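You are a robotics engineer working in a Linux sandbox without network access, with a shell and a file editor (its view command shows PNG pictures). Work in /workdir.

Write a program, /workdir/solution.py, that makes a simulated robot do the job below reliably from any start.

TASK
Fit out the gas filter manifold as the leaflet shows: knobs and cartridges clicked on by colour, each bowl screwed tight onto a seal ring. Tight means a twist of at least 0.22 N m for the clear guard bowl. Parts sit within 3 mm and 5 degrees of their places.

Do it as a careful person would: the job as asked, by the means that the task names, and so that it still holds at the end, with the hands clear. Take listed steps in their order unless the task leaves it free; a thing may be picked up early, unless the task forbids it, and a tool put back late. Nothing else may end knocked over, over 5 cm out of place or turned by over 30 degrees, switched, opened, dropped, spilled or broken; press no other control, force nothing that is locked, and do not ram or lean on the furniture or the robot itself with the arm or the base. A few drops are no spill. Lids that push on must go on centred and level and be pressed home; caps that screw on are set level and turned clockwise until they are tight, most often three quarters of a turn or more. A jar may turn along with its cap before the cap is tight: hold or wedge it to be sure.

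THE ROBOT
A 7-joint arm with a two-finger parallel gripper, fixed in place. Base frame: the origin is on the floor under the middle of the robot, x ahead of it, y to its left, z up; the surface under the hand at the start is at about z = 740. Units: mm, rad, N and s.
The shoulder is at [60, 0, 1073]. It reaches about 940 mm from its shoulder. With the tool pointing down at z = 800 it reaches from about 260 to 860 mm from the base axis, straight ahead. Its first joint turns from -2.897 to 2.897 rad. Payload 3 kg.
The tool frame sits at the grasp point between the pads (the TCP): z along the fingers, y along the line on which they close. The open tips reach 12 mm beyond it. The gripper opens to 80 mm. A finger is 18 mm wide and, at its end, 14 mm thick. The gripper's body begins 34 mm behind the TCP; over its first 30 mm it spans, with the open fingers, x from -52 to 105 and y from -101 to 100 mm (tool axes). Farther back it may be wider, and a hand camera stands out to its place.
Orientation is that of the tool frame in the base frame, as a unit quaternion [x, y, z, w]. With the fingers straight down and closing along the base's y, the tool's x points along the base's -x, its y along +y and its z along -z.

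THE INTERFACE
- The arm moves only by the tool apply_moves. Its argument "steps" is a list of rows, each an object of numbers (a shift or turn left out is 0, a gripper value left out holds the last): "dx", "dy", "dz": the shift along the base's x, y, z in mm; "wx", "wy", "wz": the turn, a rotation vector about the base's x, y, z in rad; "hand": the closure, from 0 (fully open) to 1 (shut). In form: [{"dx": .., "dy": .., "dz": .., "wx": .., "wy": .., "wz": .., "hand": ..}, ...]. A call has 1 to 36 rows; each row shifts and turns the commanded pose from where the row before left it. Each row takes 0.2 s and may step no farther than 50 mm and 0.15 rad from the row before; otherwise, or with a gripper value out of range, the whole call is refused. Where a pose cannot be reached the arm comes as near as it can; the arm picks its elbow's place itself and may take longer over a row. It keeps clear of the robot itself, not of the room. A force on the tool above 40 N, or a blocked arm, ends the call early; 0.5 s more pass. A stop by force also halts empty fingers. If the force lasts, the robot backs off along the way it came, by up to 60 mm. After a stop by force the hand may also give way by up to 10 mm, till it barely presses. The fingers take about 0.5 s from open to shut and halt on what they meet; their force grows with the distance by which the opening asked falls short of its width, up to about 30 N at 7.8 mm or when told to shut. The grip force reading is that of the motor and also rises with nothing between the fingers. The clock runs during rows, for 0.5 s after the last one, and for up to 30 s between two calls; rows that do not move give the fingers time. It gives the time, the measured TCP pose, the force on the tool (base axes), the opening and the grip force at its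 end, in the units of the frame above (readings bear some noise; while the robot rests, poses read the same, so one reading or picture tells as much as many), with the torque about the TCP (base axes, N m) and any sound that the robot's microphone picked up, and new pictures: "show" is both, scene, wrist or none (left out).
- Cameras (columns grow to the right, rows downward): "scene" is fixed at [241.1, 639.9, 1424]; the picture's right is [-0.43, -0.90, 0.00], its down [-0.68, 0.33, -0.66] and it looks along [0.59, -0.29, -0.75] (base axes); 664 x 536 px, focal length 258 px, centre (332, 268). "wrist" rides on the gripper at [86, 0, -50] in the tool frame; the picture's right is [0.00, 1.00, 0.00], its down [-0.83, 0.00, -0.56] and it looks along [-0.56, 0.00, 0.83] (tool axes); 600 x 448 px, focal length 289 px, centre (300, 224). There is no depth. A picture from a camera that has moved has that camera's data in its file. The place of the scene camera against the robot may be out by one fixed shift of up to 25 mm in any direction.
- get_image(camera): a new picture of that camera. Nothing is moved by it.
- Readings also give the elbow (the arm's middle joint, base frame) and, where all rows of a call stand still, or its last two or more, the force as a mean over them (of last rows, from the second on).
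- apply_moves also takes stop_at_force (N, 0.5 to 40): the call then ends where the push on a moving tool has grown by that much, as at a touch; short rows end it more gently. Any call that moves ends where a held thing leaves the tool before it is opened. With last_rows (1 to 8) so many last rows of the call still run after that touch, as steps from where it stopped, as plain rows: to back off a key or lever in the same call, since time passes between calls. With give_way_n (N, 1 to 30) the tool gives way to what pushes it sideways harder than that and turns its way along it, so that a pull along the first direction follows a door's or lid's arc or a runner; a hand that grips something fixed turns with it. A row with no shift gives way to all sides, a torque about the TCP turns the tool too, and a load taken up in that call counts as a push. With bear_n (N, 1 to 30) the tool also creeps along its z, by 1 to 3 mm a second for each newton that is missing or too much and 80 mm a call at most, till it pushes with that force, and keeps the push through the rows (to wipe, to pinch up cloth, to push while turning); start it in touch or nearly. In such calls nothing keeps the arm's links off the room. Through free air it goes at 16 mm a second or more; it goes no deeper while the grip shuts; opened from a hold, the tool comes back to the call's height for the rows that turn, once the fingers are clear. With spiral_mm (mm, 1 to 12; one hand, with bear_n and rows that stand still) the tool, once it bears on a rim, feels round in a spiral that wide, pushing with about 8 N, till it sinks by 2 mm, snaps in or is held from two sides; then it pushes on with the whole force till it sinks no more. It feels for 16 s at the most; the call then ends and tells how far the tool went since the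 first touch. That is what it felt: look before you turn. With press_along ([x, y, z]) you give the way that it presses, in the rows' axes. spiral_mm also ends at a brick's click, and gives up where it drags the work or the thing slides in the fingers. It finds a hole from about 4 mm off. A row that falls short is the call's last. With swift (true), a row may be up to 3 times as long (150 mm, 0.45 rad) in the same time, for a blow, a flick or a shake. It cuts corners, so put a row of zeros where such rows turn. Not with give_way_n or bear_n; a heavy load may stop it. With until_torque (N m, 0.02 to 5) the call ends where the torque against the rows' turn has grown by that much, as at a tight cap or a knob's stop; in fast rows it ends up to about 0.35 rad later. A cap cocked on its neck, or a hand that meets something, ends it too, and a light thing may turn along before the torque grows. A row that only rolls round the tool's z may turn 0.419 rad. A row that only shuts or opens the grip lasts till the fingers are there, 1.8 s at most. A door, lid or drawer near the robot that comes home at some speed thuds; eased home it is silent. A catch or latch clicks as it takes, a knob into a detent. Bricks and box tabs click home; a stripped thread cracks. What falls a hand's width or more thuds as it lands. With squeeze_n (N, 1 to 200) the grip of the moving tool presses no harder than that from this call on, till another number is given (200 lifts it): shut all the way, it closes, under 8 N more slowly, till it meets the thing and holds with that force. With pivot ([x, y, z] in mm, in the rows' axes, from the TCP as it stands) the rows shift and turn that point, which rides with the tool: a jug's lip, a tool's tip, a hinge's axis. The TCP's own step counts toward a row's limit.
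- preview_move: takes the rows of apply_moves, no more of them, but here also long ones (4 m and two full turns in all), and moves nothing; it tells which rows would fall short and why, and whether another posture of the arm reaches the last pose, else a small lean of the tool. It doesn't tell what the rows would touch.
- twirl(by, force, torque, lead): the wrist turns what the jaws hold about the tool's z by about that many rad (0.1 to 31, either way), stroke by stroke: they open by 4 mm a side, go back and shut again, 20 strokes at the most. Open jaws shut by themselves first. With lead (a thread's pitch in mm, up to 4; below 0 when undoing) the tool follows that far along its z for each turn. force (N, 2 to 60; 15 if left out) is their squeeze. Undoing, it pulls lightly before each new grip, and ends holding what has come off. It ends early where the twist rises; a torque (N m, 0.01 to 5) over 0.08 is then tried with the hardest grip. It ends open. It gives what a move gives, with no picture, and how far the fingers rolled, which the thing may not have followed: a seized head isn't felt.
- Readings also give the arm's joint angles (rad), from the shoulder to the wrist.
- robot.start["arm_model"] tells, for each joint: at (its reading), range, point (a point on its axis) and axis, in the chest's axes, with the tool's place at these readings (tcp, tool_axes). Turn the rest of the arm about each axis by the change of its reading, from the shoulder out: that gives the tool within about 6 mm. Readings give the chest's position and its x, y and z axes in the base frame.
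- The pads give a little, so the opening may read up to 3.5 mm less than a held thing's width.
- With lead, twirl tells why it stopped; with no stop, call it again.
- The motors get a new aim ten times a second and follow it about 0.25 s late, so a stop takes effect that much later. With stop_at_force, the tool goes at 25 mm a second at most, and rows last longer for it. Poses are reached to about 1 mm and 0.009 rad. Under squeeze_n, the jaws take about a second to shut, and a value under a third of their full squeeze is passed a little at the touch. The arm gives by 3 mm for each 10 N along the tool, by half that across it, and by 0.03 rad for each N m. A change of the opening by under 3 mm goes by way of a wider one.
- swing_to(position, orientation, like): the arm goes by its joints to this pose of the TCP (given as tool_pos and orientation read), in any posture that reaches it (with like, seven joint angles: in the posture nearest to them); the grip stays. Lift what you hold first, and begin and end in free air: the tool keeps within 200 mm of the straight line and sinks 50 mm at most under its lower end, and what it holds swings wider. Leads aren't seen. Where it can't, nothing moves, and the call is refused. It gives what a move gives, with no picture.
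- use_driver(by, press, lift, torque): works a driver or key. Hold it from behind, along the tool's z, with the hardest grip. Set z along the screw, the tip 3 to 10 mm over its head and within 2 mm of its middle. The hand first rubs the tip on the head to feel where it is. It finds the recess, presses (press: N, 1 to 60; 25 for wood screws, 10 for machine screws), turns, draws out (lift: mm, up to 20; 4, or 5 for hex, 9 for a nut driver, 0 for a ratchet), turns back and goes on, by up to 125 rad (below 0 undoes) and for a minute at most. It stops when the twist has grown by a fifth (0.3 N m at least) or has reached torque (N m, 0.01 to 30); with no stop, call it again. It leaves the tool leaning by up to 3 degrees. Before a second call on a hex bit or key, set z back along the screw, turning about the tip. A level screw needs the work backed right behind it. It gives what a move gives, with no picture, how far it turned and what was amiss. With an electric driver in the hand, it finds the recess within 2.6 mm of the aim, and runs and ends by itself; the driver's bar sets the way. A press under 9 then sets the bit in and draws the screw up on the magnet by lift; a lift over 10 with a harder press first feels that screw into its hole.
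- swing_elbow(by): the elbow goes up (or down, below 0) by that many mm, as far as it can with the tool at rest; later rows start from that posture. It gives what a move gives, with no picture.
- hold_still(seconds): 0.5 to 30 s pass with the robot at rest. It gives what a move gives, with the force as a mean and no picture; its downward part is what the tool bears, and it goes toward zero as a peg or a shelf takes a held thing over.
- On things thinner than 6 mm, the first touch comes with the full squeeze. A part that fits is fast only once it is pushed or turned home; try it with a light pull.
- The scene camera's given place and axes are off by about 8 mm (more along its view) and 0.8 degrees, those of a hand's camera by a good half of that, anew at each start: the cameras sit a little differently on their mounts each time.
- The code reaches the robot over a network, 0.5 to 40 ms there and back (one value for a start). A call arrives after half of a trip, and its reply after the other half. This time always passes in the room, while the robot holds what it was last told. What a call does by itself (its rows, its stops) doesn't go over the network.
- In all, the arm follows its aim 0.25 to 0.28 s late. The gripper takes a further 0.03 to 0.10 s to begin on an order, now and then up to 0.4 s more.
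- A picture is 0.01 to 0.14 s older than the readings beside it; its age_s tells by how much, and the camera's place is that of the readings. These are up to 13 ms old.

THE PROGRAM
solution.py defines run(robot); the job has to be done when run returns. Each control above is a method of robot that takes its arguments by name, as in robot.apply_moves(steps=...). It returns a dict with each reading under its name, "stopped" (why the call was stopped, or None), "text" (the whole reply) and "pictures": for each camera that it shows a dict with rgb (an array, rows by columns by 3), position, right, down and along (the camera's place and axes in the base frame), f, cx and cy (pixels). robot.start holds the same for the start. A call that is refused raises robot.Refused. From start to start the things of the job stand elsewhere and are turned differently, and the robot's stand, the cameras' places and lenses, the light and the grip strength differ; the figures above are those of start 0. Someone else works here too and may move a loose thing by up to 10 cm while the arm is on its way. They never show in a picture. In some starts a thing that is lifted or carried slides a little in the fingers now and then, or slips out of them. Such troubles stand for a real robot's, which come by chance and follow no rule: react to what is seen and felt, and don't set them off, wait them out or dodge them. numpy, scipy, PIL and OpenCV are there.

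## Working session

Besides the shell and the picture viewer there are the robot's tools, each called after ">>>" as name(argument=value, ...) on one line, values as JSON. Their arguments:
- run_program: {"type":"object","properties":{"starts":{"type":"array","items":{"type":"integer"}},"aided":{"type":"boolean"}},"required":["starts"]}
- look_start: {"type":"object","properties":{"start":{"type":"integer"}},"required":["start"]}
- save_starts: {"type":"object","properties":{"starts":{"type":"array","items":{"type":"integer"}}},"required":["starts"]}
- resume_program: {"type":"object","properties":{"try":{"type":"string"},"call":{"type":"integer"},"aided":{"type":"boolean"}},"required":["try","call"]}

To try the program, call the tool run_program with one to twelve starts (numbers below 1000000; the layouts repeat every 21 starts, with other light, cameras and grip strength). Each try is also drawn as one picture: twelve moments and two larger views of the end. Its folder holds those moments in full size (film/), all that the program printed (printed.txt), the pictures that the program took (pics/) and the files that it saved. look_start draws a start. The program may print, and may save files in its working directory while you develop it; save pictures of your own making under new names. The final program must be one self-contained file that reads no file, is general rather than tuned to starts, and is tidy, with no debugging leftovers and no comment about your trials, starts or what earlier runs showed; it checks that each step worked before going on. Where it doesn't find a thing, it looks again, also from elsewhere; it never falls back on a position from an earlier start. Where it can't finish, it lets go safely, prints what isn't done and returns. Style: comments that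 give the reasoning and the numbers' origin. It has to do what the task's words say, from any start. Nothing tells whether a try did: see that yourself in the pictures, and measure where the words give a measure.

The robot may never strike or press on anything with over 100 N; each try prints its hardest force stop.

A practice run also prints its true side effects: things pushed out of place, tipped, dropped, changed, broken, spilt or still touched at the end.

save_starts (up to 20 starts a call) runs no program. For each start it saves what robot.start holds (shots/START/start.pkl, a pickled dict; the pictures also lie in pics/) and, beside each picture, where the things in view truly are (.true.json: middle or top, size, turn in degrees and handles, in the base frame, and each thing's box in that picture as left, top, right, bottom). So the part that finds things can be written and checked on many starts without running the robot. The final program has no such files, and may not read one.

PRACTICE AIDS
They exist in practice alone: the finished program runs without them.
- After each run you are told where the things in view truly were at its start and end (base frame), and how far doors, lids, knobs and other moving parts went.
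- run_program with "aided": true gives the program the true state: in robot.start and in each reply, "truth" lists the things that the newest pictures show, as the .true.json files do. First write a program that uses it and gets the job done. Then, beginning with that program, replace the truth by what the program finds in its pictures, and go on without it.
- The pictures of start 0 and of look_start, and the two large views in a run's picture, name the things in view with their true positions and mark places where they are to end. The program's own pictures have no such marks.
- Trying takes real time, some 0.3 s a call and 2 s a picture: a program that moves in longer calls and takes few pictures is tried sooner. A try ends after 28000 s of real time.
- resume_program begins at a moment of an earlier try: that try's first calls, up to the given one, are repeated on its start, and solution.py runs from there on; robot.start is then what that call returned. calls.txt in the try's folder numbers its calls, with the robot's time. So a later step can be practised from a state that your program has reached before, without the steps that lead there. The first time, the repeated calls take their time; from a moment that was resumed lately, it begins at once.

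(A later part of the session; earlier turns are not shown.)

>>> run_program(starts=[0,1,3,4,6,8,9,10,11,13,16,19], aided=true)

```text
start 0: the program ran to its end; ended at 166 s after 94 calls; force stops 0; side effects: gf knob1 is still touched; picture: runs/014_start0/film.png
truly, at the start (base frame, mm): black seal ring middle [533.0, 643.0, 760.0], turned -89.0 degrees; black seal ring middle [535.0, 569.0, 760.0], turned -89.0 degrees; black seal ring middle [537.0, 495.0, 760.0], turned -89.0 degrees; blue valve knob middle [567.0, -37.0, 758.0], turned -105.0 degrees; blue oil cartridge middle [702.0, -105.0, 787.0], turned -155.0 degrees; clear guard bowl middle [606.0, 707.0, 799.0], turned 143.0 degrees; orange valve knob middle [532.0, 24.0, 758.0], turned -90.0 degrees; orange water cartridge middle [647.0, -175.0, 787.0], turned -163.0 degrees; clear guard bowl middle [649.0, 627.0, 809.0], turned -49.0 degrees; green valve knob middle [552.0, -199.0, 748.0], turned -77.0 degrees; green oxygen cartridge middle [720.0, 2.0, 753.0], turned 84.0 degrees; clear guard bowl middle [599.0, 388.0, 786.0], turned 174.0 degrees; cartridge board middle [570.0, -50.0, 749.0], turned -90.0 degrees; filter manifold middle [610.0, 260.0, 764.0], turned -90.0 degrees
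truly, at the end (base frame, mm): black seal ring middle [533.0, 643.0, 760.0], turned -89.0 degrees; black seal ring middle [535.0, 569.0, 760.0], turned -89.0 degrees; black seal ring middle [537.0, 495.0, 760.0], turned -89.0 degrees; clear guard bowl middle [606.0, 707.0, 799.0], turned 143.0 degrees; orange valve knob middle [574.0, 260.0, 826.0], turned -75.0 degrees; clear guard bowl middle [649.0, 627.0, 809.0], turned -49.0 degrees; clear guard bowl middle [459.0, 364.0, 761.0], turned 35.0 degrees; filter manifold middle [610.0, 260.0, 764.0], turned -90.0 degrees; bowl board middle [573.0, 570.0, 751.0], turned -89.0 degrees; cartridge board middle [570.0, -50.0, 749.0], turned -90.0 degrees; gas filter leaflet middle [885.0, 63.0, 873.0], turned -100.0 degrees
Traceback (most recent call last):
  File "solution.py", line 1471, in run
    try: _run(Spy(robot))
         ~~~~^^^^^^^^^^^^
  File "solution.py", line 1402, in run
    Job(robot).run()
    ~~~~~~~~~~~~~~^^
  File "solution.py", line 1396, in run
    self.fit_all(kind)
    ~~~~~~~~~~~~^^^^^^
  File "solution.py", line 1387, in fit_all
    self.put(kind)
    ~~~~~~~~^^^^^^
  File "solution.py", line 1299, in put
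    goal.p = self.scene.manifold.at(*goal.seat)
             ~~~~~~~~~~~~~~~~~~~~~~^^^^^^^^^^^^
TypeError: <run_path>.Thing.at() argument after * must be an iterable, not NoneType

start 1: the program ran to its end; ended at 111 s after 63 calls; force stops 0; side effects: gf knob2 is still touched; picture: runs/014_start1/film.png
truly, at the start (base frame, mm): blue valve knob middle [482.0, -100.0, 758.0], turned -90.0 degrees; blue oil cartridge middle [528.0, -75.0, 797.0], turned 35.0 degrees; clear guard bowl middle [545.0, 571.0, 809.0], turned 23.0 degrees; orange valve knob middle [478.0, 4.0, 758.0], turned 25.0 degrees; orange water cartridge middle [528.0, -246.0, 787.0], turned 114.0 degrees; clear guard bowl middle [635.0, 466.0, 799.0], turned 5.0 degrees; green valve knob middle [440.0, -156.0, 758.0], turned -173.0 degrees; green oxygen cartridge middle [665.0, -58.0, 787.0], turned -44.0 degrees; clear guard bowl middle [545.0, 440.0, 809.0], turned -93.0 degrees; cartridge board middle [520.0, -100.0, 749.0], turned -90.0 degrees; filter manifold middle [560.0, 210.0, 764.0], turned -90.0 degrees
truly, at the end (base frame, mm): blue valve knob middle [482.0, -100.0, 758.0], turned -90.0 degrees; blue oil cartridge middle [528.0, -75.0, 797.0], turned 35.0 degrees; clear guard bowl middle [545.0, 571.0, 809.0], turned 23.0 degrees; orange valve knob middle [478.0, 4.0, 758.0], turned 25.0 degrees; orange water cartridge middle [528.0, -246.0, 787.0], turned 114.0 degrees; clear guard bowl middle [635.0, 466.0, 799.0], turned 5.0 degrees; green valve knob middle [525.0, 123.0, 826.0], turned -143.0 degrees; green oxygen cartridge middle [665.0, -58.0, 787.0], turned -44.0 degrees; clear guard bowl middle [545.0, 440.0, 809.0], turned -93.0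 degrees; filter manifold middle [560.0, 210.0, 764.0], turned -90.0 degrees; cartridge board middle [520.0, -100.0, 749.0], turned -90.0 degrees; gas filter leaflet middle [910.0, 14.0, 873.0], turned -79.0 degrees; bowl board middle [504.0, 516.0, 751.0], turned -93.0 degrees
Traceback (most recent call last):
  File "solution.py", line 1471, in run
    try: _run(Spy(robot))
         ~~~~^^^^^^^^^^^^
  File "solution.py", line 1402, in run
    Job(robot).run()
    ~~~~~~~~~~~~~~^^
  File "solution.py", line 1396, in run
    self.fit_all(kind)
    ~~~~~~~~~~~~^^^^^^
  File "solution.py", line 1387, in fit_all
    self.put(kind)
    ~~~~~~~~^^^^^^
  File "solution.py", line 1299, in put
    goal.p = self.scene.manifold.at(*goal.seat)
             ~~~~~~~~~~~~~~~~~~~~~~^^^^^^^^^^^^
TypeError: <run_path>.Thing.at() argument after * must be an iterable, not NoneType

start 3: the program ran to its end; ended at 106 s after 61 calls; force stops 0; side effects: gf knob0 is still touched; picture: runs/014_start3/film.png
truly, at the start (base frame, mm): black seal ring middle [482.0, 544.0, 760.0], turned -90.0 degrees; black seal ring middle [482.0, 470.0, 760.0], turned -90.0 degrees; black seal ring middle [482.0, 396.0, 760.0], turned -90.0 degrees; blue valve knob middle [486.0, -128.0, 758.0], turned 77.0 degrees; blue oil cartridge middle [628.0, -112.0, 787.0], turned 97.0 degrees; clear guard bowl middle [658.0, 547.0, 799.0], turned -5.0 degrees; orange valve knob middle [425.0, -88.0, 754.0], turned 155.0 degrees; orange water cartridge middle [545.0, -182.0, 797.0], turned -73.0 degrees; clear guard bowl middle [683.0, 490.0, 761.0], turned -88.0 degrees; green valve knob middle [518.0, -291.0, 748.0], turned 167.0 degrees; green oxygen cartridge middle [569.0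, -49.0, 797.0], turned 160.0 degrees; clear guard bowl middle [602.0, 408.0, 809.0], turned -94.0 degrees; filter manifold middle [560.0, 160.0, 764.0], turned -90.0 degrees; bowl board middle [520.0, 470.0, 751.0], turned -90.0 degrees
truly, at the end (base frame, mm): black seal ring middle [482.0, 544.0, 760.0], turned -90.0 degrees; black seal ring middle [482.0, 470.0, 760.0], turned -90.0 degrees; black seal ring middle [482.0, 396.0, 760.0], turned -90.0 degrees; blue valve knob middle [524.0, 249.0, 826.0], turned 56.0 degrees; blue oil cartridge middle [628.0, -112.0, 787.0], turned 97.0 degrees; clear guard bowl middle [658.0, 547.0, 799.0], turned -5.0 degrees; orange valve knob middle [425.0, -88.0, 754.0], turned 155.0 degrees; orange water cartridge middle [545.0, -182.0, 797.0], turned -73.0 degrees; clear guard bowl middle [683.0, 490.0, 761.0], turned -88.0 degrees; green valve knob middle [518.0, -291.0, 748.0], turned 167.0 degrees; green oxygen cartridge middle [569.0, -49.0, 797.0], turned 160.0 degrees; clear guard bowl middle [602.0, 408.0, 809.0], turned -94.0 degrees; filter manifold middle [560.0, 160.0, 764.0], turned -90.0 degrees; bowl board middle [520.0, 470.0, 751.0], turned -90.0 degrees; cartridge board middle [520.0, -150.0, 749.0], turned -90.0 degrees; teal t-shirt middle [958.0, 341.0, 794.0]
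Traceback (most recent call last):
  File "solution.py", line 1471, in run
    try: _run(Spy(robot))
         ~~~~^^^^^^^^^^^^
  File "solution.py", line 1402, in run
    Job(robot).run()
    ~~~~~~~~~~~~~~^^
  File "solution.py", line 1396, in run
    self.fit_all(kind)
    ~~~~~~~~~~~~^^^^^^
  File "solution.py", line 1387, in fit_all
    self.put(kind)
    ~~~~~~~~^^^^^^
  File "solution.py", line 1299, in put
    goal.p = self.scene.manifold.at(*goal.seat)
             ~~~~~~~~~~~~~~~~~~~~~~^^^^^^^^^^^^
TypeError: <run_path>.Thing.at() argument after * must be an iterable, not NoneType

start 4: the program ran to its end; ended at 109 s after 65 calls; force stops 0; side effects: gf knob1 is still touched; picture: runs/014_start4/film.png
truly, at the start (base frame, mm): black seal ring middle [756.0, 28.0, 760.0], turned -130.0 degrees; black seal ring middle [708.0, -28.0, 760.0], turned -130.0 degrees; black seal ring middle [660.0, -85.0, 760.0], turned -130.0 degrees; blue valve knob middle [279.0, -499.0, 758.0], turned -119.0 degrees; blue oil cartridge middle [404.0, -611.0, 753.0], turned 46.0 degrees; clear guard bowl middle [924.0, -99.0, 762.0], turned 47.0 degrees; orange valve knob middle [281.0, -410.0, 758.0], turned 131.0 degrees; orange water cartridge middle [227.0, -629.0, 787.0], turned -10.0 degrees; clear guard bowl middle [772.0, -104.0, 809.0], turned -158.0 degrees; green valve knob middle [148.0, -508.0, 748.0], turned 148.0 degrees; green oxygen cartridge middle [354.0, -482.0, 797.0], turned 153.0 degrees; clear guard bowl middle [709.0, -156.0, 809.0], turned 140.0 degrees; cartridge board middle [297.0, -509.0, 749.0], turned -135.0 degrees; filter manifold middle [544.0, -318.0, 764.0], turned -135.0 degrees
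truly, at the end (base frame, mm): blue valve knob middle [279.0, -499.0, 758.0], turned -119.0 degrees; blue oil cartridge middle [404.0, -611.0, 753.0], turned 46.0 degrees; clear guard bowl middle [924.0, -99.0, 762.0], turned 47.0 degrees; orange valve knob middle [519.0, -294.0, 822.0], turned 161.0 degrees; orange water cartridge middle [227.0, -629.0, 787.0], turned -10.0 degrees; clear guard bowl middle [772.0, -104.0, 809.0], turned -158.0 degrees; green valve knob middle [148.0, -508.0, 748.0], turned 148.0 degrees; green oxygen cartridge middle [354.0, -482.0, 797.0], turned 153.0 degrees; clear guard bowl middle [709.0, -156.0, 809.0], turned 140.0 degrees; filter manifold middle [544.0, -318.0, 764.0], turned -135.0 degrees; cartridge board middle [297.0, -509.0, 749.0], turned -135.0 degrees; bowl board middle [737.0, -53.0, 751.0], turned -130.0 degrees; gas filter leaflet middle [608.0, -711.0, 873.0], turned -124.0 degrees
Traceback (most recent call last):
  File "solution.py", line 1471, in run
    try: _run(Spy(robot))
         ~~~~^^^^^^^^^^^^
  File "solution.py", line 1402, in run
    Job(robot).run()
    ~~~~~~~~~~~~~~^^
  File "solution.py", line 1396, in run
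    self.fit_all(kind)
    ~~~~~~~~~~~~^^^^^^
  File "solution.py", line 1387, in fit_all
    self.put(kind)
    ~~~~~~~~^^^^^^
  File "solution.py", line 1299, in put
    goal.p = self.scene.manifold.at(*goal.seat)
             ~~~~~~~~~~~~~~~~~~~~~~^^^^^^^^^^^^
TypeError: <run_path>.Thing.at() argument after * must be an iterable, not NoneType

start 6: the program ran to its end; ended at 111 s after 60 calls; force stops 0; side effects: gf knob0 is still touched; picture: runs/014_start6/film.png
truly, at the start (base frame, mm): black seal ring middle [516.0, 646.0, 760.0], turned -86.0 degrees; black seal ring middle [521.0, 572.0, 760.0], turned -86.0 degrees; black seal ring middle [526.0, 498.0, 760.0], turned -86.0 degrees; blue valve knob middle [532.0, -50.0, 758.0], turned -90.0 degrees; blue oil cartridge middle [610.0, -32.0, 797.0], turned -59.0 degrees; clear guard bowl middle [689.0, 607.0, 799.0], turned 149.0 degrees; orange valve knob middle [465.0, 28.0, 752.0], turned -89.0 degrees; orange water cartridge middle [600.0, -220.0, 787.0], turned -59.0 degrees; clear guard bowl middle [604.0, 577.0, 809.0], turned -86.0 degrees; green valve knob middle [564.0, -118.0, 758.0], turned 83.0 degrees; green oxygen cartridge middle [682.0, -2.0, 787.0], turned 43.0 degrees; clear guard bowl middle [683.0, 476.0, 799.0], turned -131.0 degrees; cartridge board middle [570.0, -50.0, 749.0], turned -90.0 degrees; filter manifold middle [610.0, 260.0, 764.0], turned -90.0 degrees
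truly, at the end (base frame, mm): black seal ring middle [516.0, 646.0, 760.0], turned -86.0 degrees; black seal ring middle [521.0, 572.0, 760.0], turned -86.0 degrees; black seal ring middle [526.0, 498.0, 760.0], turned -86.0 degrees; blue valve knob middle [575.0, 349.0, 825.0], turned 89.0 degrees; blue oil cartridge middle [610.0, -32.0, 797.0], turned -59.0 degrees; clear guard bowl middle [689.0, 607.0, 799.0], turned 149.0 degrees; orange valve knob middle [465.0, 28.0, 752.0], turned -89.0 degrees; orange water cartridge middle [600.0, -220.0, 787.0], turned -59.0 degrees; clear guard bowl middle [604.0, 577.0, 809.0], turned -86.0 degrees; green valve knob middle [564.0, -118.0, 758.0], turned 83.0 degrees; green oxygen cartridge middle [682.0, -2.0, 787.0], turned 43.0 degrees; clear guard bowl middle [683.0, 476.0, 799.0], turned -131.0 degrees; filter manifold middle [610.0, 260.0, 764.0], turned -90.0 degrees; bowl board middle [558.0, 574.0, 751.0], turned -86.0 degrees; cartridge board middle [570.0, -50.0, 749.0], turned -90.0 degrees; teal t-shirt middle [1008.0, 441.0, 794.0]
Traceback (most recent call last):
  File "solution.py", line 1471, in run
    try: _run(Spy(robot))
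         ~~~~^^^^^^^^^^^^
  File "solution.py", line 1402, in run
    Job(robot).run()
    ~~~~~~~~~~~~~~^^
  File "solution.py", line 1396, in run
    self.fit_all(kind)
    ~~~~~~~~~~~~^^^^^^
  File "solution.py", line 1387, in fit_all
    self.put(kind)
    ~~~~~~~~^^^^^^
  File "solution.py", line 1299, in put
    goal.p = self.scene.manifold.at(*goal.seat)
             ~~~~~~~~~~~~~~~~~~~~~~^^^^^^^^^^^^
TypeError: <run_path>.Thing.at() argument after * must be an iterable, not NoneType

start 8: the program ran to its end; ended at 164 s after 95 calls; force stops 0; side effects: gf knob0 is still touched; picture: runs/014_start8/film.png
truly, at the start (base frame, mm): black seal ring middle [45.0, 707.0, 760.0], turned -47.0 degrees; black seal ring middle [95.0, 653.0, 760.0], turned -47.0 degrees; black seal ring middle [146.0, 600.0, 760.0], turned -47.0 degrees; blue valve knob middle [530.0, 238.0, 758.0], turned 73.0 degrees; blue oil cartridge middle [621.0, 280.0, 797.0], turned 149.0 degrees; clear guard bowl middle [90.0, 783.0, 809.0], turned 43.0 degrees; orange valve knob middle [403.0, 267.0, 753.0], turned 151.0 degrees; orange water cartridge middle [691.0, 275.0, 787.0], turned -105.0 degrees; clear guard bowl middle [191.0, 795.0, 799.0], turned 145.0 degrees; green valve knob middle [595.0, 140.0, 748.0], turned -149.0 degrees; green oxygen cartridge middle [522.0, 474.0, 753.0], turned -39.0 degrees; clear guard bowl middle [194.0, 653.0, 809.0], turned 27.0 degrees; filter manifold middle [354.0, 509.0, 764.0], turned -45.0 degrees; cartridge board middle [544.0, 262.0, 749.0], turned -45.0 degrees; bowl board middle [123.0, 680.0, 751.0], turned -47.0 degrees
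truly, at the end (base frame, mm): black seal ring middle [45.0, 707.0, 760.0], turned -47.0 degrees; black seal ring middle [95.0, 653.0, 760.0], turned -47.0 degrees; black seal ring middle [146.0, 600.0, 760.0], turned -47.0 degrees; blue valve knob middle [266.0, 545.0, 839.0], turned 117.0 degrees; blue oil cartridge middle [621.0, 280.0, 797.0], turned 149.0 degrees; clear guard bowl middle [90.0, 783.0, 809.0], turned 43.0 degrees; orange valve knob middle [403.0, 267.0, 753.0], turned 151.0 degrees; orange water cartridge middle [691.0, 275.0, 787.0], turned -105.0 degrees; clear guard bowl middle [191.0, 795.0, 799.0], turned 145.0 degrees; green valve knob middle [595.0, 140.0, 748.0], turned -149.0 degrees; green oxygen cartridge middle [190.0, 462.0, 753.0], turned 60.0 degrees; clear guard bowl middle [194.0, 653.0, 809.0], turned 27.0 degrees; filter manifold middle [354.0, 509.0, 764.0], turned -45.0 degrees; bowl board middle [123.0, 680.0, 751.0], turned -47.0 degrees; cartridge board middle [544.0, 262.0, 749.0], turned -45.0 degrees; gas filter leaflet middle [720.0, 548.0, 873.0], turned -45.0 degrees
Traceback (most recent call last):
  File "solution.py", line 1471, in run
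    try: _run(Spy(robot))
         ~~~~^^^^^^^^^^^^
  File "solution.py", line 1402, in run
    Job(robot).run()
    ~~~~~~~~~~~~~~^^
  File "solution.py", line 1396, in run
    self.fit_all(kind)
    ~~~~~~~~~~~~^^^^^^
  File "solution.py", line 1387, in fit_all
    self.put(kind)
    ~~~~~~~~^^^^^^
  File "solution.py", line 1299, in put
    goal.p = self.scene.manifold.at(*goal.seat)
             ~~~~~~~~~~~~~~~~~~~~~~^^^^^^^^^^^^
TypeError: <run_path>.Thing.at() argument after * must be an iterable, not NoneType

start 9: the program ran to its end; ended at 106 s after 60 calls; force stops 0; side effects: gf knob0 is still touched; picture: runs/014_start9/film.png
truly, at the start (base frame, mm): black seal ring middle [531.0, 604.0, 760.0], turned -90.0 degrees; black seal ring middle [531.0, 530.0, 760.0], turned -90.0 degrees; black seal ring middle [531.0, 456.0, 760.0], turned -90.0 degrees; blue valve knob middle [490.0, -122.0, 758.0], turned -92.0 degrees; blue oil cartridge middle [640.0, -98.0, 797.0], turned -3.0 degrees; clear guard bowl middle [674.0, 666.0, 799.0], turned 47.0 degrees; orange valve knob middle [474.0, -24.0, 753.0], turned 49.0 degrees; orange water cartridge middle [625.0, -234.0, 787.0], turned 137.0 degrees; clear guard bowl middle [685.0, 511.0, 799.0], turned 79.0 degrees; green valve knob middle [571.0, -236.0, 748.0], turned -66.0 degrees; green oxygen cartridge middle [648.0, -45.0, 797.0], turned -79.0 degrees; clear guard bowl middle [618.0, 488.0, 809.0], turned -96.0 degrees; filter manifold middle [610.0, 210.0, 764.0], turned -90.0 degrees; bowl board middle [569.0, 530.0, 751.0], turned -90.0 degrees
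truly, at the end (base frame, mm): black seal ring middle [531.0, 604.0, 760.0], turned -90.0 degrees; black seal ring middle [531.0, 530.0, 760.0], turned -90.0 degrees; black seal ring middle [531.0, 456.0, 760.0], turned -90.0 degrees; blue valve knob middle [574.0, 298.0, 824.0], turned -32.0 degrees; blue oil cartridge middle [640.0, -98.0, 797.0], turned -3.0 degrees; clear guard bowl middle [674.0, 666.0, 799.0], turned 47.0 degrees; orange valve knob middle [474.0, -24.0, 753.0], turned 49.0 degrees; orange water cartridge middle [625.0, -234.0, 787.0], turned 137.0 degrees; clear guard bowl middle [685.0, 511.0, 799.0], turned 79.0 degrees; green valve knob middle [571.0, -236.0, 748.0], turned -66.0 degrees; green oxygen cartridge middle [648.0, -45.0, 797.0], turned -79.0 degrees; clear guard bowl middle [618.0, 488.0, 809.0], turned -96.0 degrees; filter manifold middle [610.0, 210.0, 764.0], turned -90.0 degrees; bowl board middle [569.0, 530.0, 751.0], turned -90.0 degrees; cartridge board middle [570.0, -100.0, 749.0], turned -90.0 degrees; teal t-shirt middle [1008.0, 391.0, 794.0]
Traceback (most recent call last):
  File "solution.py", line 1471, in run
    try: _run(Spy(robot))
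         ~~~~^^^^^^^^^^^^
  File "solution.py", line 1402, in run
    Job(robot).run()
    ~~~~~~~~~~~~~~^^
  File "solution.py", line 1396, in run
    self.fit_all(kind)
    ~~~~~~~~~~~~^^^^^^
  File "solution.py", line 1387, in fit_all
    self.put(kind)
    ~~~~~~~~^^^^^^
  File "solution.py", line 1299, in put
    goal.p = self.scene.manifold.at(*goal.seat)
             ~~~~~~~~~~~~~~~~~~~~~~^^^^^^^^^^^^
TypeError: <run_path>.Thing.at() argument after * must be an iterable, not NoneType

start 10: the program ran to its end; ended at 195 s after 115 calls; force stops 0; side effects: gf knob1 is still touched; picture: runs/014_start10/film.png
truly, at the start (base frame, mm): black seal ring middle [85.0, 764.0, 760.0], turned -39.0 degrees; black seal ring middle [142.0, 717.0, 760.0], turned -39.0 degrees; black seal ring middle [200.0, 670.0, 760.0], turned -39.0 degrees; blue valve knob middle [595.0, 248.0, 754.0], turned 150.0 degrees; blue oil cartridge middle [648.0, 332.0, 797.0], turned -42.0 degrees; clear guard bowl middle [116.0, 855.0, 809.0], turned 33.0 degrees; orange valve knob middle [543.0, 322.0, 758.0], turned -68.0 degrees; orange water cartridge middle [725.0, 298.0, 797.0], turned -17.0 degrees; clear guard bowl middle [285.0, 828.0, 799.0], turned 32.0 degrees; green valve knob middle [661.0, 218.0, 758.0], turned -143.0 degrees; green oxygen cartridge middle [594.0, 388.0, 797.0], turned -33.0 degrees; clear guard bowl middle [363.0, 762.0, 761.0], turned -75.0 degrees; bowl board middle [167.0, 746.0, 751.0], turned -39.0 degrees
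truly, at the end (base frame, mm): black seal ring middle [85.0, 764.0, 760.0], turned -39.0 degrees; black seal ring middle [142.0, 717.0, 760.0], turned -39.0 degrees; black seal ring middle [200.0, 670.0, 760.0], turned -39.0 degrees; blue valve knob middle [595.0, 248.0, 754.0], turned 150.0 degrees; blue oil cartridge middle [648.0, 332.0, 797.0], turned -42.0 degrees; clear guard bowl middle [116.0, 855.0, 809.0], turned 33.0 degrees; orange valve knob middle [542.0, 322.0, 774.0], turned -68.0 degrees; orange water cartridge middle [725.0, 298.0, 797.0], turned -17.0 degrees; clear guard bowl middle [309.0, 480.0, 799.0], turned 92.0 degrees; green valve knob middle [661.0, 218.0, 758.0], turned -143.0 degrees; green oxygen cartridge middle [594.0, 388.0, 797.0], turned -33.0 degrees; clear guard bowl middle [447.0, 351.0, 761.0], turned -151.0 degrees; cartridge board middle [667.0, 312.0, 749.0], turned -40.0 degrees; filter manifold middle [424.0, 580.0, 764.0], turned -45.0 degrees; gas filter leaflet middle [820.0, 679.0, 873.0], turned -27.0 degrees
solution.py:1458: RuntimeWarning: invalid value encountered in arccos
  wrap(Planner,'choose_goal',after=lambda s,r,g,seat:say('GOAL',r[0],np.round((r[1].middle-s.scene.manifold.p)@s.scene.manifold.R),round(float(np.degrees(np.arccos(r[1].axis[2]))))))
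^^^^^^^^^^^^^^^^^^^^^^^^^^^^^^^^^^^^
  File "solution.py", line 1447, in g
    if after: after(s,r,*a,**k)
              ~~~~~^^^^^^^^^^^^
  File "solution.py", line 1458, in <lambda>
    wrap(Planner,'choose_goal',after=lambda s,r,g,seat:say('GOAL',r[0],np.round((r[1].middle-s.scene.manifold.p)@s.scene.manifold.R),round(float(np.degrees(np.arccos(r[1].axis[2]))))))
                                                                                                                                     ~~~~~^^^^^^^^^^^^^^^^^^^^^^^^^^^^^^^^^^^^^^^^^^^^
ValueError: cannot convert float NaN to integer

start 11: the program ran to its end; ended at 109 s after 63 calls; force stops 0; side effects: gf knob1 is still touched; picture: runs/014_start11/film.png
truly, at the start (base frame, mm): black seal ring middle [528.0, 536.0, 760.0], turned -91.0 degrees; black seal ring middle [527.0, 462.0, 760.0], turned -91.0 degrees; black seal ring middle [526.0, 388.0, 760.0], turned -91.0 degrees; blue valve knob middle [467.0, -140.0, 752.0], turned -95.0 degrees; blue oil cartridge middle [580.0, -161.0, 797.0], turned 25.0 degrees; clear guard bowl middle [604.0, 641.0, 762.0], turned -178.0 degrees; orange valve knob middle [553.0, -84.0, 758.0], turned -122.0 degrees; orange water cartridge middle [585.0, -281.0, 787.0], turned -87.0 degrees; clear guard bowl middle [621.0, 437.0, 809.0], turned -7.0 degrees; green valve knob middle [483.0, -284.0, 748.0], turned -162.0 degrees; green oxygen cartridge middle [683.0, -84.0, 787.0], turned 143.0 degrees; clear guard bowl middle [711.0, 404.0, 799.0], turned -60.0 degrees; filter manifold middle [610.0, 160.0, 764.0], turned -90.0 degrees; cartridge board middle [570.0, -150.0, 749.0], turned -90.0 degrees
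truly, at the end (base frame, mm): black seal ring middle [528.0, 536.0, 760.0], turned -91.0 degrees; black seal ring middle [527.0, 462.0, 760.0], turned -91.0 degrees; black seal ring middle [526.0, 388.0, 760.0], turned -91.0 degrees; blue valve knob middle [467.0, -140.0, 752.0], turned -95.0 degrees; blue oil cartridge middle [580.0, -161.0, 797.0], turned 25.0 degrees; clear guard bowl middle [604.0, 641.0, 762.0], turned -178.0 degrees; orange valve knob middle [574.0, 161.0, 823.0], turned 48.0 degrees; orange water cartridge middle [585.0, -281.0, 787.0], turned -87.0 degrees; clear guard bowl middle [621.0, 437.0, 809.0], turned -7.0 degrees; green valve knob middle [483.0, -284.0, 748.0], turned -162.0 degrees; green oxygen cartridge middle [683.0, -84.0, 787.0], turned 143.0 degrees; clear guard bowl middle [711.0, 404.0, 799.0], turned -60.0 degrees; filter manifold middle [610.0, 160.0, 764.0], turned -90.0 degrees; bowl board middle [565.0, 462.0, 751.0], turned -91.0 degrees; cartridge board middle [570.0, -150.0, 749.0], turned -90.0 degrees; gas filter leaflet middle [867.0, -65.0, 873.0], turned -103.0 degrees
Traceback (most recent call last):
  File "solution.py", line 1471, in run
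    try: _run(Spy(robot))
         ~~~~^^^^^^^^^^^^
  File "solution.py", line 1402, in run
    Job(robot).run()
    ~~~~~~~~~~~~~~^^
  File "solution.py", line 1396, in run
    self.fit_all(kind)
    ~~~~~~~~~~~~^^^^^^
  File "solution.py", line 1387, in fit_all
    self.put(kind)
    ~~~~~~~~^^^^^^
  File "solution.py", line 1299, in put
    goal.p = self.scene.manifold.at(*goal.seat)
             ~~~~~~~~~~~~~~~~~~~~~~^^^^^^^^^^^^
TypeError: <run_path>.Thing.at() argument after * must be an iterable, not NoneType

start 13: the program ran to its end; ended at 106 s after 62 calls; force stops 0; side effects: gf knob1 is still touched; picture: runs/014_start13/film.png
truly, at the start (base frame, mm): black seal ring middle [493.0, 659.0, 760.0], turned -98.0 degrees; black seal ring middle [483.0, 586.0, 760.0], turned -98.0 degrees; black seal ring middle [473.0, 512.0, 760.0], turned -98.0 degrees; blue valve knob middle [483.0, -23.0, 758.0], turned 110.0 degrees; blue oil cartridge middle [586.0, -24.0, 797.0], turned 134.0 degrees; clear guard bowl middle [533.0, 718.0, 799.0], turned -167.0 degrees; orange valve knob middle [391.0, 36.0, 748.0], turned 98.0 degrees; orange water cartridge middle [608.0, -216.0, 753.0], turned -176.0 degrees; clear guard bowl middle [626.0, 558.0, 799.0], turned 107.0 degrees; green valve knob middle [530.0, -169.0, 753.0], turned 173.0 degrees; green oxygen cartridge middle [534.0, 55.0, 797.0], turned 76.0 degrees; clear guard bowl middle [541.0, 513.0, 809.0], turned 12.0 degrees; bowl board middle [520.0, 580.0, 751.0], turned -98.0 degrees; filter manifold middle [560.0, 260.0, 764.0], turned -90.0 degrees
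truly, at the end (base frame, mm): black seal ring middle [493.0, 659.0, 760.0], turned -98.0 degrees; black seal ring middle [483.0, 586.0, 760.0], turned -98.0 degrees; black seal ring middle [473.0, 512.0, 760.0], turned -98.0 degrees; blue valve knob middle [483.0, -23.0, 758.0], turned 110.0 degrees; blue oil cartridge middle [586.0, -24.0, 797.0], turned 134.0 degrees; clear guard bowl middle [533.0, 718.0, 799.0], turned -167.0 degrees; orange valve knob middle [525.0, 259.0, 823.0], turned 102.0 degrees; orange water cartridge middle [608.0, -216.0, 753.0], turned -176.0 degrees; clear guard bowl middle [626.0, 558.0, 799.0], turned 107.0 degrees; green valve knob middle [530.0, -169.0, 753.0], turned 173.0 degrees; green oxygen cartridge middle [534.0, 55.0, 797.0], turned 76.0 degrees; clear guard bowl middle [541.0, 513.0, 809.0], turned 12.0 degrees; filter manifold middle [560.0, 260.0, 764.0], turned -90.0 degrees; cartridge board middle [522.0, -48.0, 749.0], turned -87.0 degrees; bowl board middle [520.0, 580.0, 751.0], turned -98.0 degrees
Traceback (most recent call last):
  File "solution.py", line 1471, in run
    try: _run(Spy(robot))
         ~~~~^^^^^^^^^^^^
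  File "solution.py", line 1402, in run
    Job(robot).run()
    ~~~~~~~~~~~~~~^^
  File "solution.py", line 1396, in run
    self.fit_all(kind)
    ~~~~~~~~~~~~^^^^^^
  File "solution.py", line 1387, in fit_all
    self.put(kind)
    ~~~~~~~~^^^^^^
  File "solution.py", line 1299, in put
    goal.p = self.scene.manifold.at(*goal.seat)
             ~~~~~~~~~~~~~~~~~~~~~~^^^^^^^^^^^^
TypeError: <run_path>.Thing.at() argument after * must be an iterable, not NoneType

start 16: the program ran to its end; ended at 109 s after 64 calls; force stops 0; side effects: gf knob1 is still touched; picture: runs/014_start16/film.png
truly, at the start (base frame, mm): black seal ring middle [508.0, 598.0, 760.0], turned -84.0 degrees; black seal ring middle [515.0, 524.0, 760.0], turned -84.0 degrees; black seal ring middle [523.0, 451.0, 760.0], turned -84.0 degrees; blue valve knob middle [549.0, -56.0, 758.0], turned 78.0 degrees; blue oil cartridge middle [708.0, -90.0, 787.0], turned 52.0 degrees; clear guard bowl middle [716.0, 557.0, 799.0], turned -157.0 degrees; orange valve knob middle [483.0, -2.0, 758.0], turned 131.0 degrees; orange water cartridge middle [688.0, -214.0, 787.0], turned -36.0 degrees; clear guard bowl middle [686.0, 490.0, 799.0], turned -172.0 degrees; green valve knob middle [520.0, -199.0, 758.0], turned 65.0 degrees; green oxygen cartridge middle [701.0, 5.0, 787.0], turned -103.0 degrees; clear guard bowl middle [607.0, 460.0, 809.0], turned -84.0 degrees; filter manifold middle [610.0, 210.0, 764.0], turned -90.0 degrees
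truly, at the end (base frame, mm): black seal ring middle [508.0, 598.0, 760.0], turned -84.0 degrees; black seal ring middle [515.0, 524.0, 760.0], turned -84.0 degrees; black seal ring middle [523.0, 451.0, 760.0], turned -84.0 degrees; blue valve knob middle [549.0, -56.0, 758.0], turned 78.0 degrees; blue oil cartridge middle [708.0, -90.0, 787.0], turned 52.0 degrees; clear guard bowl middle [716.0, 557.0, 799.0], turned -157.0 degrees; orange valve knob middle [574.0, 210.0, 826.0], turned 146.0 degrees; orange water cartridge middle [688.0, -214.0, 787.0], turned -36.0 degrees; clear guard bowl middle [686.0, 490.0, 799.0], turned -172.0 degrees; green valve knob middle [520.0, -199.0, 758.0], turned 65.0 degrees; green oxygen cartridge middle [701.0, 5.0, 787.0], turned -103.0 degrees; clear guard bowl middle [607.0, 460.0, 809.0], turned -84.0 degrees; filter manifold middle [610.0, 210.0, 764.0], turned -90.0 degrees; cartridge board middle [544.0, -103.0, 749.0], turned -84.0 degrees; bowl board middle [553.0, 528.0, 751.0], turned -84.0 degrees
Traceback (most recent call last):
  File "solution.py", line 1471, in run
    try: _run(Spy(robot))
         ~~~~^^^^^^^^^^^^
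  File "solution.py", line 1402, in run
    Job(robot).run()
    ~~~~~~~~~~~~~~^^
  File "solution.py", line 1396, in run
    self.fit_all(kind)
    ~~~~~~~~~~~~^^^^^^
  File "solution.py", line 1387, in fit_all
    self.put(kind)
    ~~~~~~~~^^^^^^
  File "solution.py", line 1299, in put
    goal.p = self.scene.manifold.at(*goal.seat)
             ~~~~~~~~~~~~~~~~~~~~~~^^^^^^^^^^^^
TypeError: <run_path>.Thing.at() argument after * must be an iterable, not NoneType

start 19: the program ran to its end; ended at 101 s after 59 calls; force stops 0; side effects: gf knob1 is still touched; picture: runs/014_start19/film.png
truly, at the start (base frame, mm): black seal ring middle [-13.0, 759.0, 760.0], turned -44.0 degrees; black seal ring middle [40.0, 707.0, 760.0], turned -44.0 degrees; black seal ring middle [93.0, 655.0, 760.0], turned -44.0 degrees; blue valve knob middle [482.0, 312.0, 758.0], turned 10.0 degrees; blue oil cartridge middle [597.0, 361.0, 753.0], turned 133.0 degrees; clear guard bowl middle [146.0, 844.0, 799.0], turned -172.0 degrees; orange valve knob middle [394.0, 294.0, 758.0], turned -15.0 degrees; orange water cartridge middle [667.0, 231.0, 787.0], turned 46.0 degrees; clear guard bowl middle [90.0, 745.0, 809.0], turned 139.0 degrees; green valve knob middle [480.0, 193.0, 758.0], turned 115.0 degrees; green oxygen cartridge middle [554.0, 433.0, 787.0], turned -123.0 degrees; clear guard bowl middle [250.0, 778.0, 761.0], turned -47.0 degrees; cartridge board middle [491.0, 270.0, 749.0], turned -50.0 degrees; filter manifold middle [318.0, 544.0, 764.0], turned -45.0 degrees
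truly, at the end (base frame, mm): black seal ring middle [-13.0, 759.0, 760.0], turned -44.0 degrees; black seal ring middle [40.0, 707.0, 760.0], turned -44.0 degrees; black seal ring middle [93.0, 655.0, 760.0], turned -44.0 degrees; clear guard bowl middle [146.0, 844.0, 799.0], turned -172.0 degrees; orange valve knob middle [294.0, 521.0, 826.0], turned 0.0 degrees; orange water cartridge middle [667.0, 231.0, 787.0], turned 46.0 degrees; clear guard bowl middle [90.0, 745.0, 809.0], turned 139.0 degrees; clear guard bowl middle [250.0, 778.0, 761.0], turned -47.0 degrees; filter manifold middle [318.0, 544.0, 764.0], turned -45.0 degrees; bowl board middle [67.0, 734.0, 751.0], turned -44.0 degrees; gas filter leaflet middle [715.0, 670.0, 873.0], turned -42.0 degrees
Traceback (most recent call last):
  File "solution.py", line 1471, in run
    try: _run(Spy(robot))
         ~~~~^^^^^^^^^^^^
  File "solution.py", line 1402, in run
    Job(robot).run()
    ~~~~~~~~~~~~~~^^
  File "solution.py", line 1396, in run
    self.fit_all(kind)
    ~~~~~~~~~~~~^^^^^^
  File "solution.py", line 1387, in fit_all
    self.put(kind)
    ~~~~~~~~^^^^^^
  File "solution.py", line 1299, in put
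    goal.p = self.scene.manifold.at(*goal.seat)
             ~~~~~~~~~~~~~~~~~~~~~~^^^^^^^^^^^^
TypeError: <run_path>.Thing.at() argument after * must be an iterable, not NoneType
```

```bash
cd /workdir; for s in 0 8 10; do grep -v -e Traceback -e '^ ' -e '^$' -e TypeError runs/014_start$s/notes.txt | cut -c1-170; done; grep -h -e SURVEY -e calib runs/014_*/notes.txt | cut -c1-200
```

```text
[  17     20] calibration shares [77.0, 77.0, 76.0, 75.0, 75.0]
[  25     30] swing
[  45     52] SURVEY 12 mount [-0.3, 1.2, 3.2] [1.5, -3.0, 3.2] ['green cartridge:90', 'bowl:90']
[  45     52] HUNT [-11.0, 128.0, 45.0] ['bowl']
[  57     95]  found bowl [-12.0, 128.0, 45.0] False err [0.5, -0.1, -0.8] tilt 89.60 / 89 missing 0
[  57     95] PICK bowl [-12.0, 128.0, 45.0] slant -105 [-58.0, 0.0, -13.5] R664 out-0.2 sd-0.2 roll0.9
[  61    110]   like bowl 0.88 err [0.5, -0.1, -0.8] tilt 89.70 / 89
[  63    114]   like bowl 0.89 err [0.6, -0.1, -0.8] tilt 89.80 / 89
[  66    119]   held bowl w 38.90 [-58.1, -0.0, -14.4] err [0.2, 0.0, -0.9] tilt 89.70 / 89
[  67    121]  gripped w 38.90 grip [-58.1, -0.0, -14.4]
[  67    121] GOAL lay [-152.0, 103.0, 22.0] 90
[  71    132]   held bowl w 38.90 [-58.1, -0.0, -14.4] err [0.4, -0.6, -0.3] tilt 90.30 / 90
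[  73    135]   held bowl w 38.90 [-58.1, -0.0, -14.4] err [0.4, -0.4, -1.0] tilt 90.30 / 90
[  74    138] stop apply_moves stopped in row 13: the force on the tool changed by as much as was ask [0.0, 0.2, 0.0] z 763.20
[  76    141] PICK orange knob [-77.0, -236.0, 18.0] slant 0 [0.0, 0.0, 15.0] R472 out0.0 sd0.0 roll-0.1
[  81    148]   like orange knob 1.00 err [0.5, 0.6, 0.5] tilt 0.00 / 0
[  83    152]   like orange knob 0.99 err [0.4, 0.6, 0.5] tilt 0.00 / 0
[  89    160]   held orange knob w 23.90 [-0.2, 0.0, 14.6] err [0.4, -0.1, -0.5] tilt 0.20 / 0
[  90    162]  gripped w 23.90 grip [-0.2, 0.0, 14.6]
[  90    162] GOAL seat [-36.0, -0.0, 40.0] 0
[  94    166]   held orange knob w 23.90 [-0.2, 0.0, 14.6] err [0.9, 0.7, -0.1] tilt 0.10 / 0
[  94    166]   manifold moved [-0.7, 0.1, 0.0] share 0.77 err [-0.5, 0.1, 0.0]
[  94    166] END real 371.55
[  17     20] calibration shares [83.0, 83.0, 85.0, 85.0, 83.0]
[  22     26] swing
[  45     53] SURVEY 12 mount [2.8, -1.8, 0.6] [1.1, -6.6, 6.8] ['green cartridge:91', 'orange knob:30']
[  45     53] HUNT [94.0, -144.0, 13.0] ['green cartridge']
[  57     97]  found green cartridge [94.0, -144.0, 12.0] False err [0.7, -0.2, -0.7] tilt 91.00 / 90 missing 0
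[  57     97] PICK green cartridge [94.0, -144.0, 12.0] slant 90 [47.0, 0.0, 3.0] R662 out-0.0 sd-0.0 roll0.1
[  61    108]   like green cartridge 0.78 err [0.8, -0.3, -0.8] tilt 91.40 / 90
[  63    112]   like green cartridge 0.79 err [0.9, -0.3, -0.7] tilt 91.40 / 90
[  67    118]   held green cartridge w 25.30 [46.8, 0.0, 2.0] err [0.1, 0.4, -0.9] tilt 91.40 / 90
[  68    119]  gripped w 25.30 grip [46.8, 0.0, 2.0]
[  68    119] GOAL lay [-151.0, 84.0, 13.0] 90
[  72    129]   held green cartridge w 25.30 [46.8, 0.0, 2.0] err [-0.6, -0.1, -0.9] tilt 89.80 / 88
[  74    131]   held green cartridge w 25.30 [46.8, 0.0, 2.0] err [-0.4, 0.7, -0.6] tilt 89.80 / 88
[  75    134] stop apply_moves stopped in row 13: the force on the tool changed by as much as was ask [0.4, -0.6, 1.1] z 756.30
[  77    137] PICK blue knob [-67.0, -317.0, 18.0] slant 0 [0.0, 0.0, 15.0] R527 out0.0 sd0.0 roll0.1
[  82    145]   like blue knob 1.00 err [0.9, -0.2, 0.5] tilt 0.00 / 0
[  84    149]   like blue knob 1.00 err [0.9, -0.3, 0.5] tilt 0.00 / 0
[  90    157]   held blue knob w 23.70 [-0.5, -0.0, 15.2] err [0.7, 0.1, -0.6] tilt 0.30 / 0
[  91    158]  gripped w 23.70 grip [-0.5, -0.0, 15.2]
[  91    158] GOAL seat [-36.0, 88.0, 40.0] 0
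[  95    164]   held blue knob w 23.70 [-0.5, -0.0, 15.2] err [0.6, 0.3, -0.7] tilt 0.30 / 0
[  95    164]   manifold moved [0.3, 0.1, 0.0] share 0.78 err [0.4, 0.3, 0.0]
[  95    164] END real 372.19
[  17     20] calibration shares [80.0, 79.0, 82.0, 84.0, 81.0]
[  42     49] SURVEY 12 mount [1.7, 2.0, 4.1] [-3.8, 0.1, 1.4] ['blue knob:30', 'bowl:91']
[  42     49] HUNT [86.0, 172.0, 21.0] ['bowl']
[  54     94]  found bowl [86.0, 173.0, 21.0] False err [-1.3, 0.8, 0.5] tilt 91.70 / 91 missing 0
[  54     94] PICK bowl [78.0, 274.0, 60.0] slant 30 [54.0, 0.0, 95.5] R858 out0.5 sd0.0 roll0.0
[  59    104]   like bowl 0.94 err [-0.8, 1.0, 0.5] tilt 0.00 / 0
[  61    108]   like bowl 0.81 err [-0.8, 1.2, 0.5] tilt 0.00 / 0
[  64    114]   held bowl w 40.80 [53.3, -0.0, 95.0] err [-0.1, 1.2, -0.7] tilt 0.30 / 1
[  65    115]  gripped w 40.80 grip [53.3, -0.0, 95.0]
[  65    115] GOAL stand [-152.0, 10.0, 60.0] 0
[  70    122] swing
[  72    124]   held bowl w 40.80 [53.3, -0.0, 95.0] err [-0.8, 0.7, 0.0] tilt 0.10 / 1
[  75    128]   held bowl w 40.80 [53.3, -0.0, 95.0] err [-0.9, 0.8, 0.2] tilt 0.10 / 1
[  76    131] stop apply_moves stopped in row 12: the force on the tool changed by as much as was ask [-0.4, 0.0, 0.5] z 848.90
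[  78    133] PICK bowl [86.0, 173.0, 21.0] slant -120 [-26.0, 0.0, -9.0] R802 out0.1 sd-0.5 roll2.3
[  83    142]   like bowl 0.90 err [-1.1, 0.6, 0.4] tilt 91.40 / 91
[  85    147]   like bowl 0.83 err [-0.9, 0.2, 0.3] tilt 91.10 / 91
[  89    153]   held bowl w 39.80 [-25.3, 0.0, -9.4] err [0.3, 0.2, 0.1] tilt 91.10 / 91
[  90    155]  gripped w 39.80 grip [-25.3, 0.0, -9.4]
[  90    155] GOAL lay [-152.0, -177.0, 23.0] 90
[  95    165] swing
[  97    167]   held bowl w 39.80 [-25.3, 0.0, -9.4] err [0.1, 0.1, -0.6] tilt 90.20 / 90
[ 100    171]   held bowl w 39.80 [-25.3, 0.0, -9.4] err [0.7, 0.0, -0.5] tilt 90.20 / 90
[ 101    174] stop apply_moves stopped in row 13: the force on the tool changed by as much as was ask [0.4, 0.7, -0.9] z 766.80
[ 103    177] PICK orange knob [-99.0, -267.0, 19.0] slant 15 [3.1, 0.0, 18.1] R578 out0.2 sd0.1 roll0.5
[ 108    183]   like orange knob 1.00 err [-1.0, 0.3, 0.5] tilt 0.00 / 0
[ 110    187]   like orange knob 1.00 err [-1.0, 0.5, 0.5] tilt 0.00 / 0
[ 114    193]   held orange knob w 23.50 [3.3, -0.0, 17.3] err [-0.2, 0.6, -0.5] tilt 0.10 / 0
[ 115    195]  gripped w 23.50 grip [3.3, -0.0, 17.3]
ValueError: cannot convert float NaN to integer
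[ 115    195] END real 408.15
[  17     20] calibration shares [77.0, 77.0, 76.0, 75.0, 75.0]
[  45     52] SURVEY 12 mount [-0.3, 1.2, 3.2] [1.5, -3.0, 3.2] ['green cartridge:90', 'bowl:90']
[  17     20] calibration shares [84.0, 82.0, 86.0, 85.0, 83.0]
[  45     53] SURVEY 12 mount [0.2, -1.0, -8.7] [-2.3, -5.3, 7.2] []
[  17     20] calibration shares [80.0, 79.0, 82.0, 84.0, 81.0]
[  42     49] SURVEY 12 mount [1.7, 2.0, 4.1] [-3.8, 0.1, 1.4] ['blue knob:30', 'bowl:91']
[  17     19] calibration shares [79.0, 82.0, 84.0, 84.0, 81.0]
[  45     50] SURVEY 12 mount [3.4, 4.5, 6.4] [3.5, -2.4, 0.4] ['blue knob:89', 'bowl:91']
[  20     24] calibration shares [79.0, 84.0, 85.0, 83.0, 84.0]
[  48     55] SURVEY 12 mount [4.0, 3.3, 3.8] [3.8, -6.8, -5.0] ['orange cartridge:92', 'green knob:28']
[  17     21] calibration shares [83.0, 79.0, 87.0, 84.0, 81.0]
[  48     57] SURVEY 12 mount [4.5, 1.4, 0.3] [0.4, -2.6, 9.4] []
[  17     20] calibration shares [81.0, 81.0, 83.0, 81.0, 84.0]
[  42     48] SURVEY 12 mount [-4.0, -1.3, -8.7] [-3.5, 3.8, -6.7] ['blue cartridge:91', 'bowl:91']
[  17     19] calibration shares [83.0, 79.0, 84.0, 85.0, 81.0]
[  45     51] SURVEY 12 mount [4.7, 3.4, 3.9] [0.2, -0.3, 13.5] ['orange knob:29', 'bowl:91']
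[  20     24] calibration shares [81.0, 67.0, 82.0, 83.0, 79.0]
[  48     55] SURVEY 12 mount [0.2, -0.9, -2.2] [-1.5, 0.4, 4.8] ['blue cartridge:91', 'bowl:91']
[  17     20] calibration shares [79.0, 74.0, 87.0, 81.0, 83.0]
[  45     54] SURVEY 12 mount [5.2, 0.2, -4.0] [-1.9, -11.0, 16.3] ['orange knob:88']
[  17     20] calibration shares [83.0, 83.0, 85.0, 85.0, 83.0]
[  45     53] SURVEY 12 mount [2.8, -1.8, 0.6] [1.1, -6.6, 6.8] ['green cartridge:91', 'orange knob:30']
[  17     20] calibration shares [82.0, 82.0, 84.0, 81.0, 82.0]
[  45     52] SURVEY 12 mount [0.2, 1.2, -0.6] [-9.3, -3.0, 2.7] ['orange knob:29']
```

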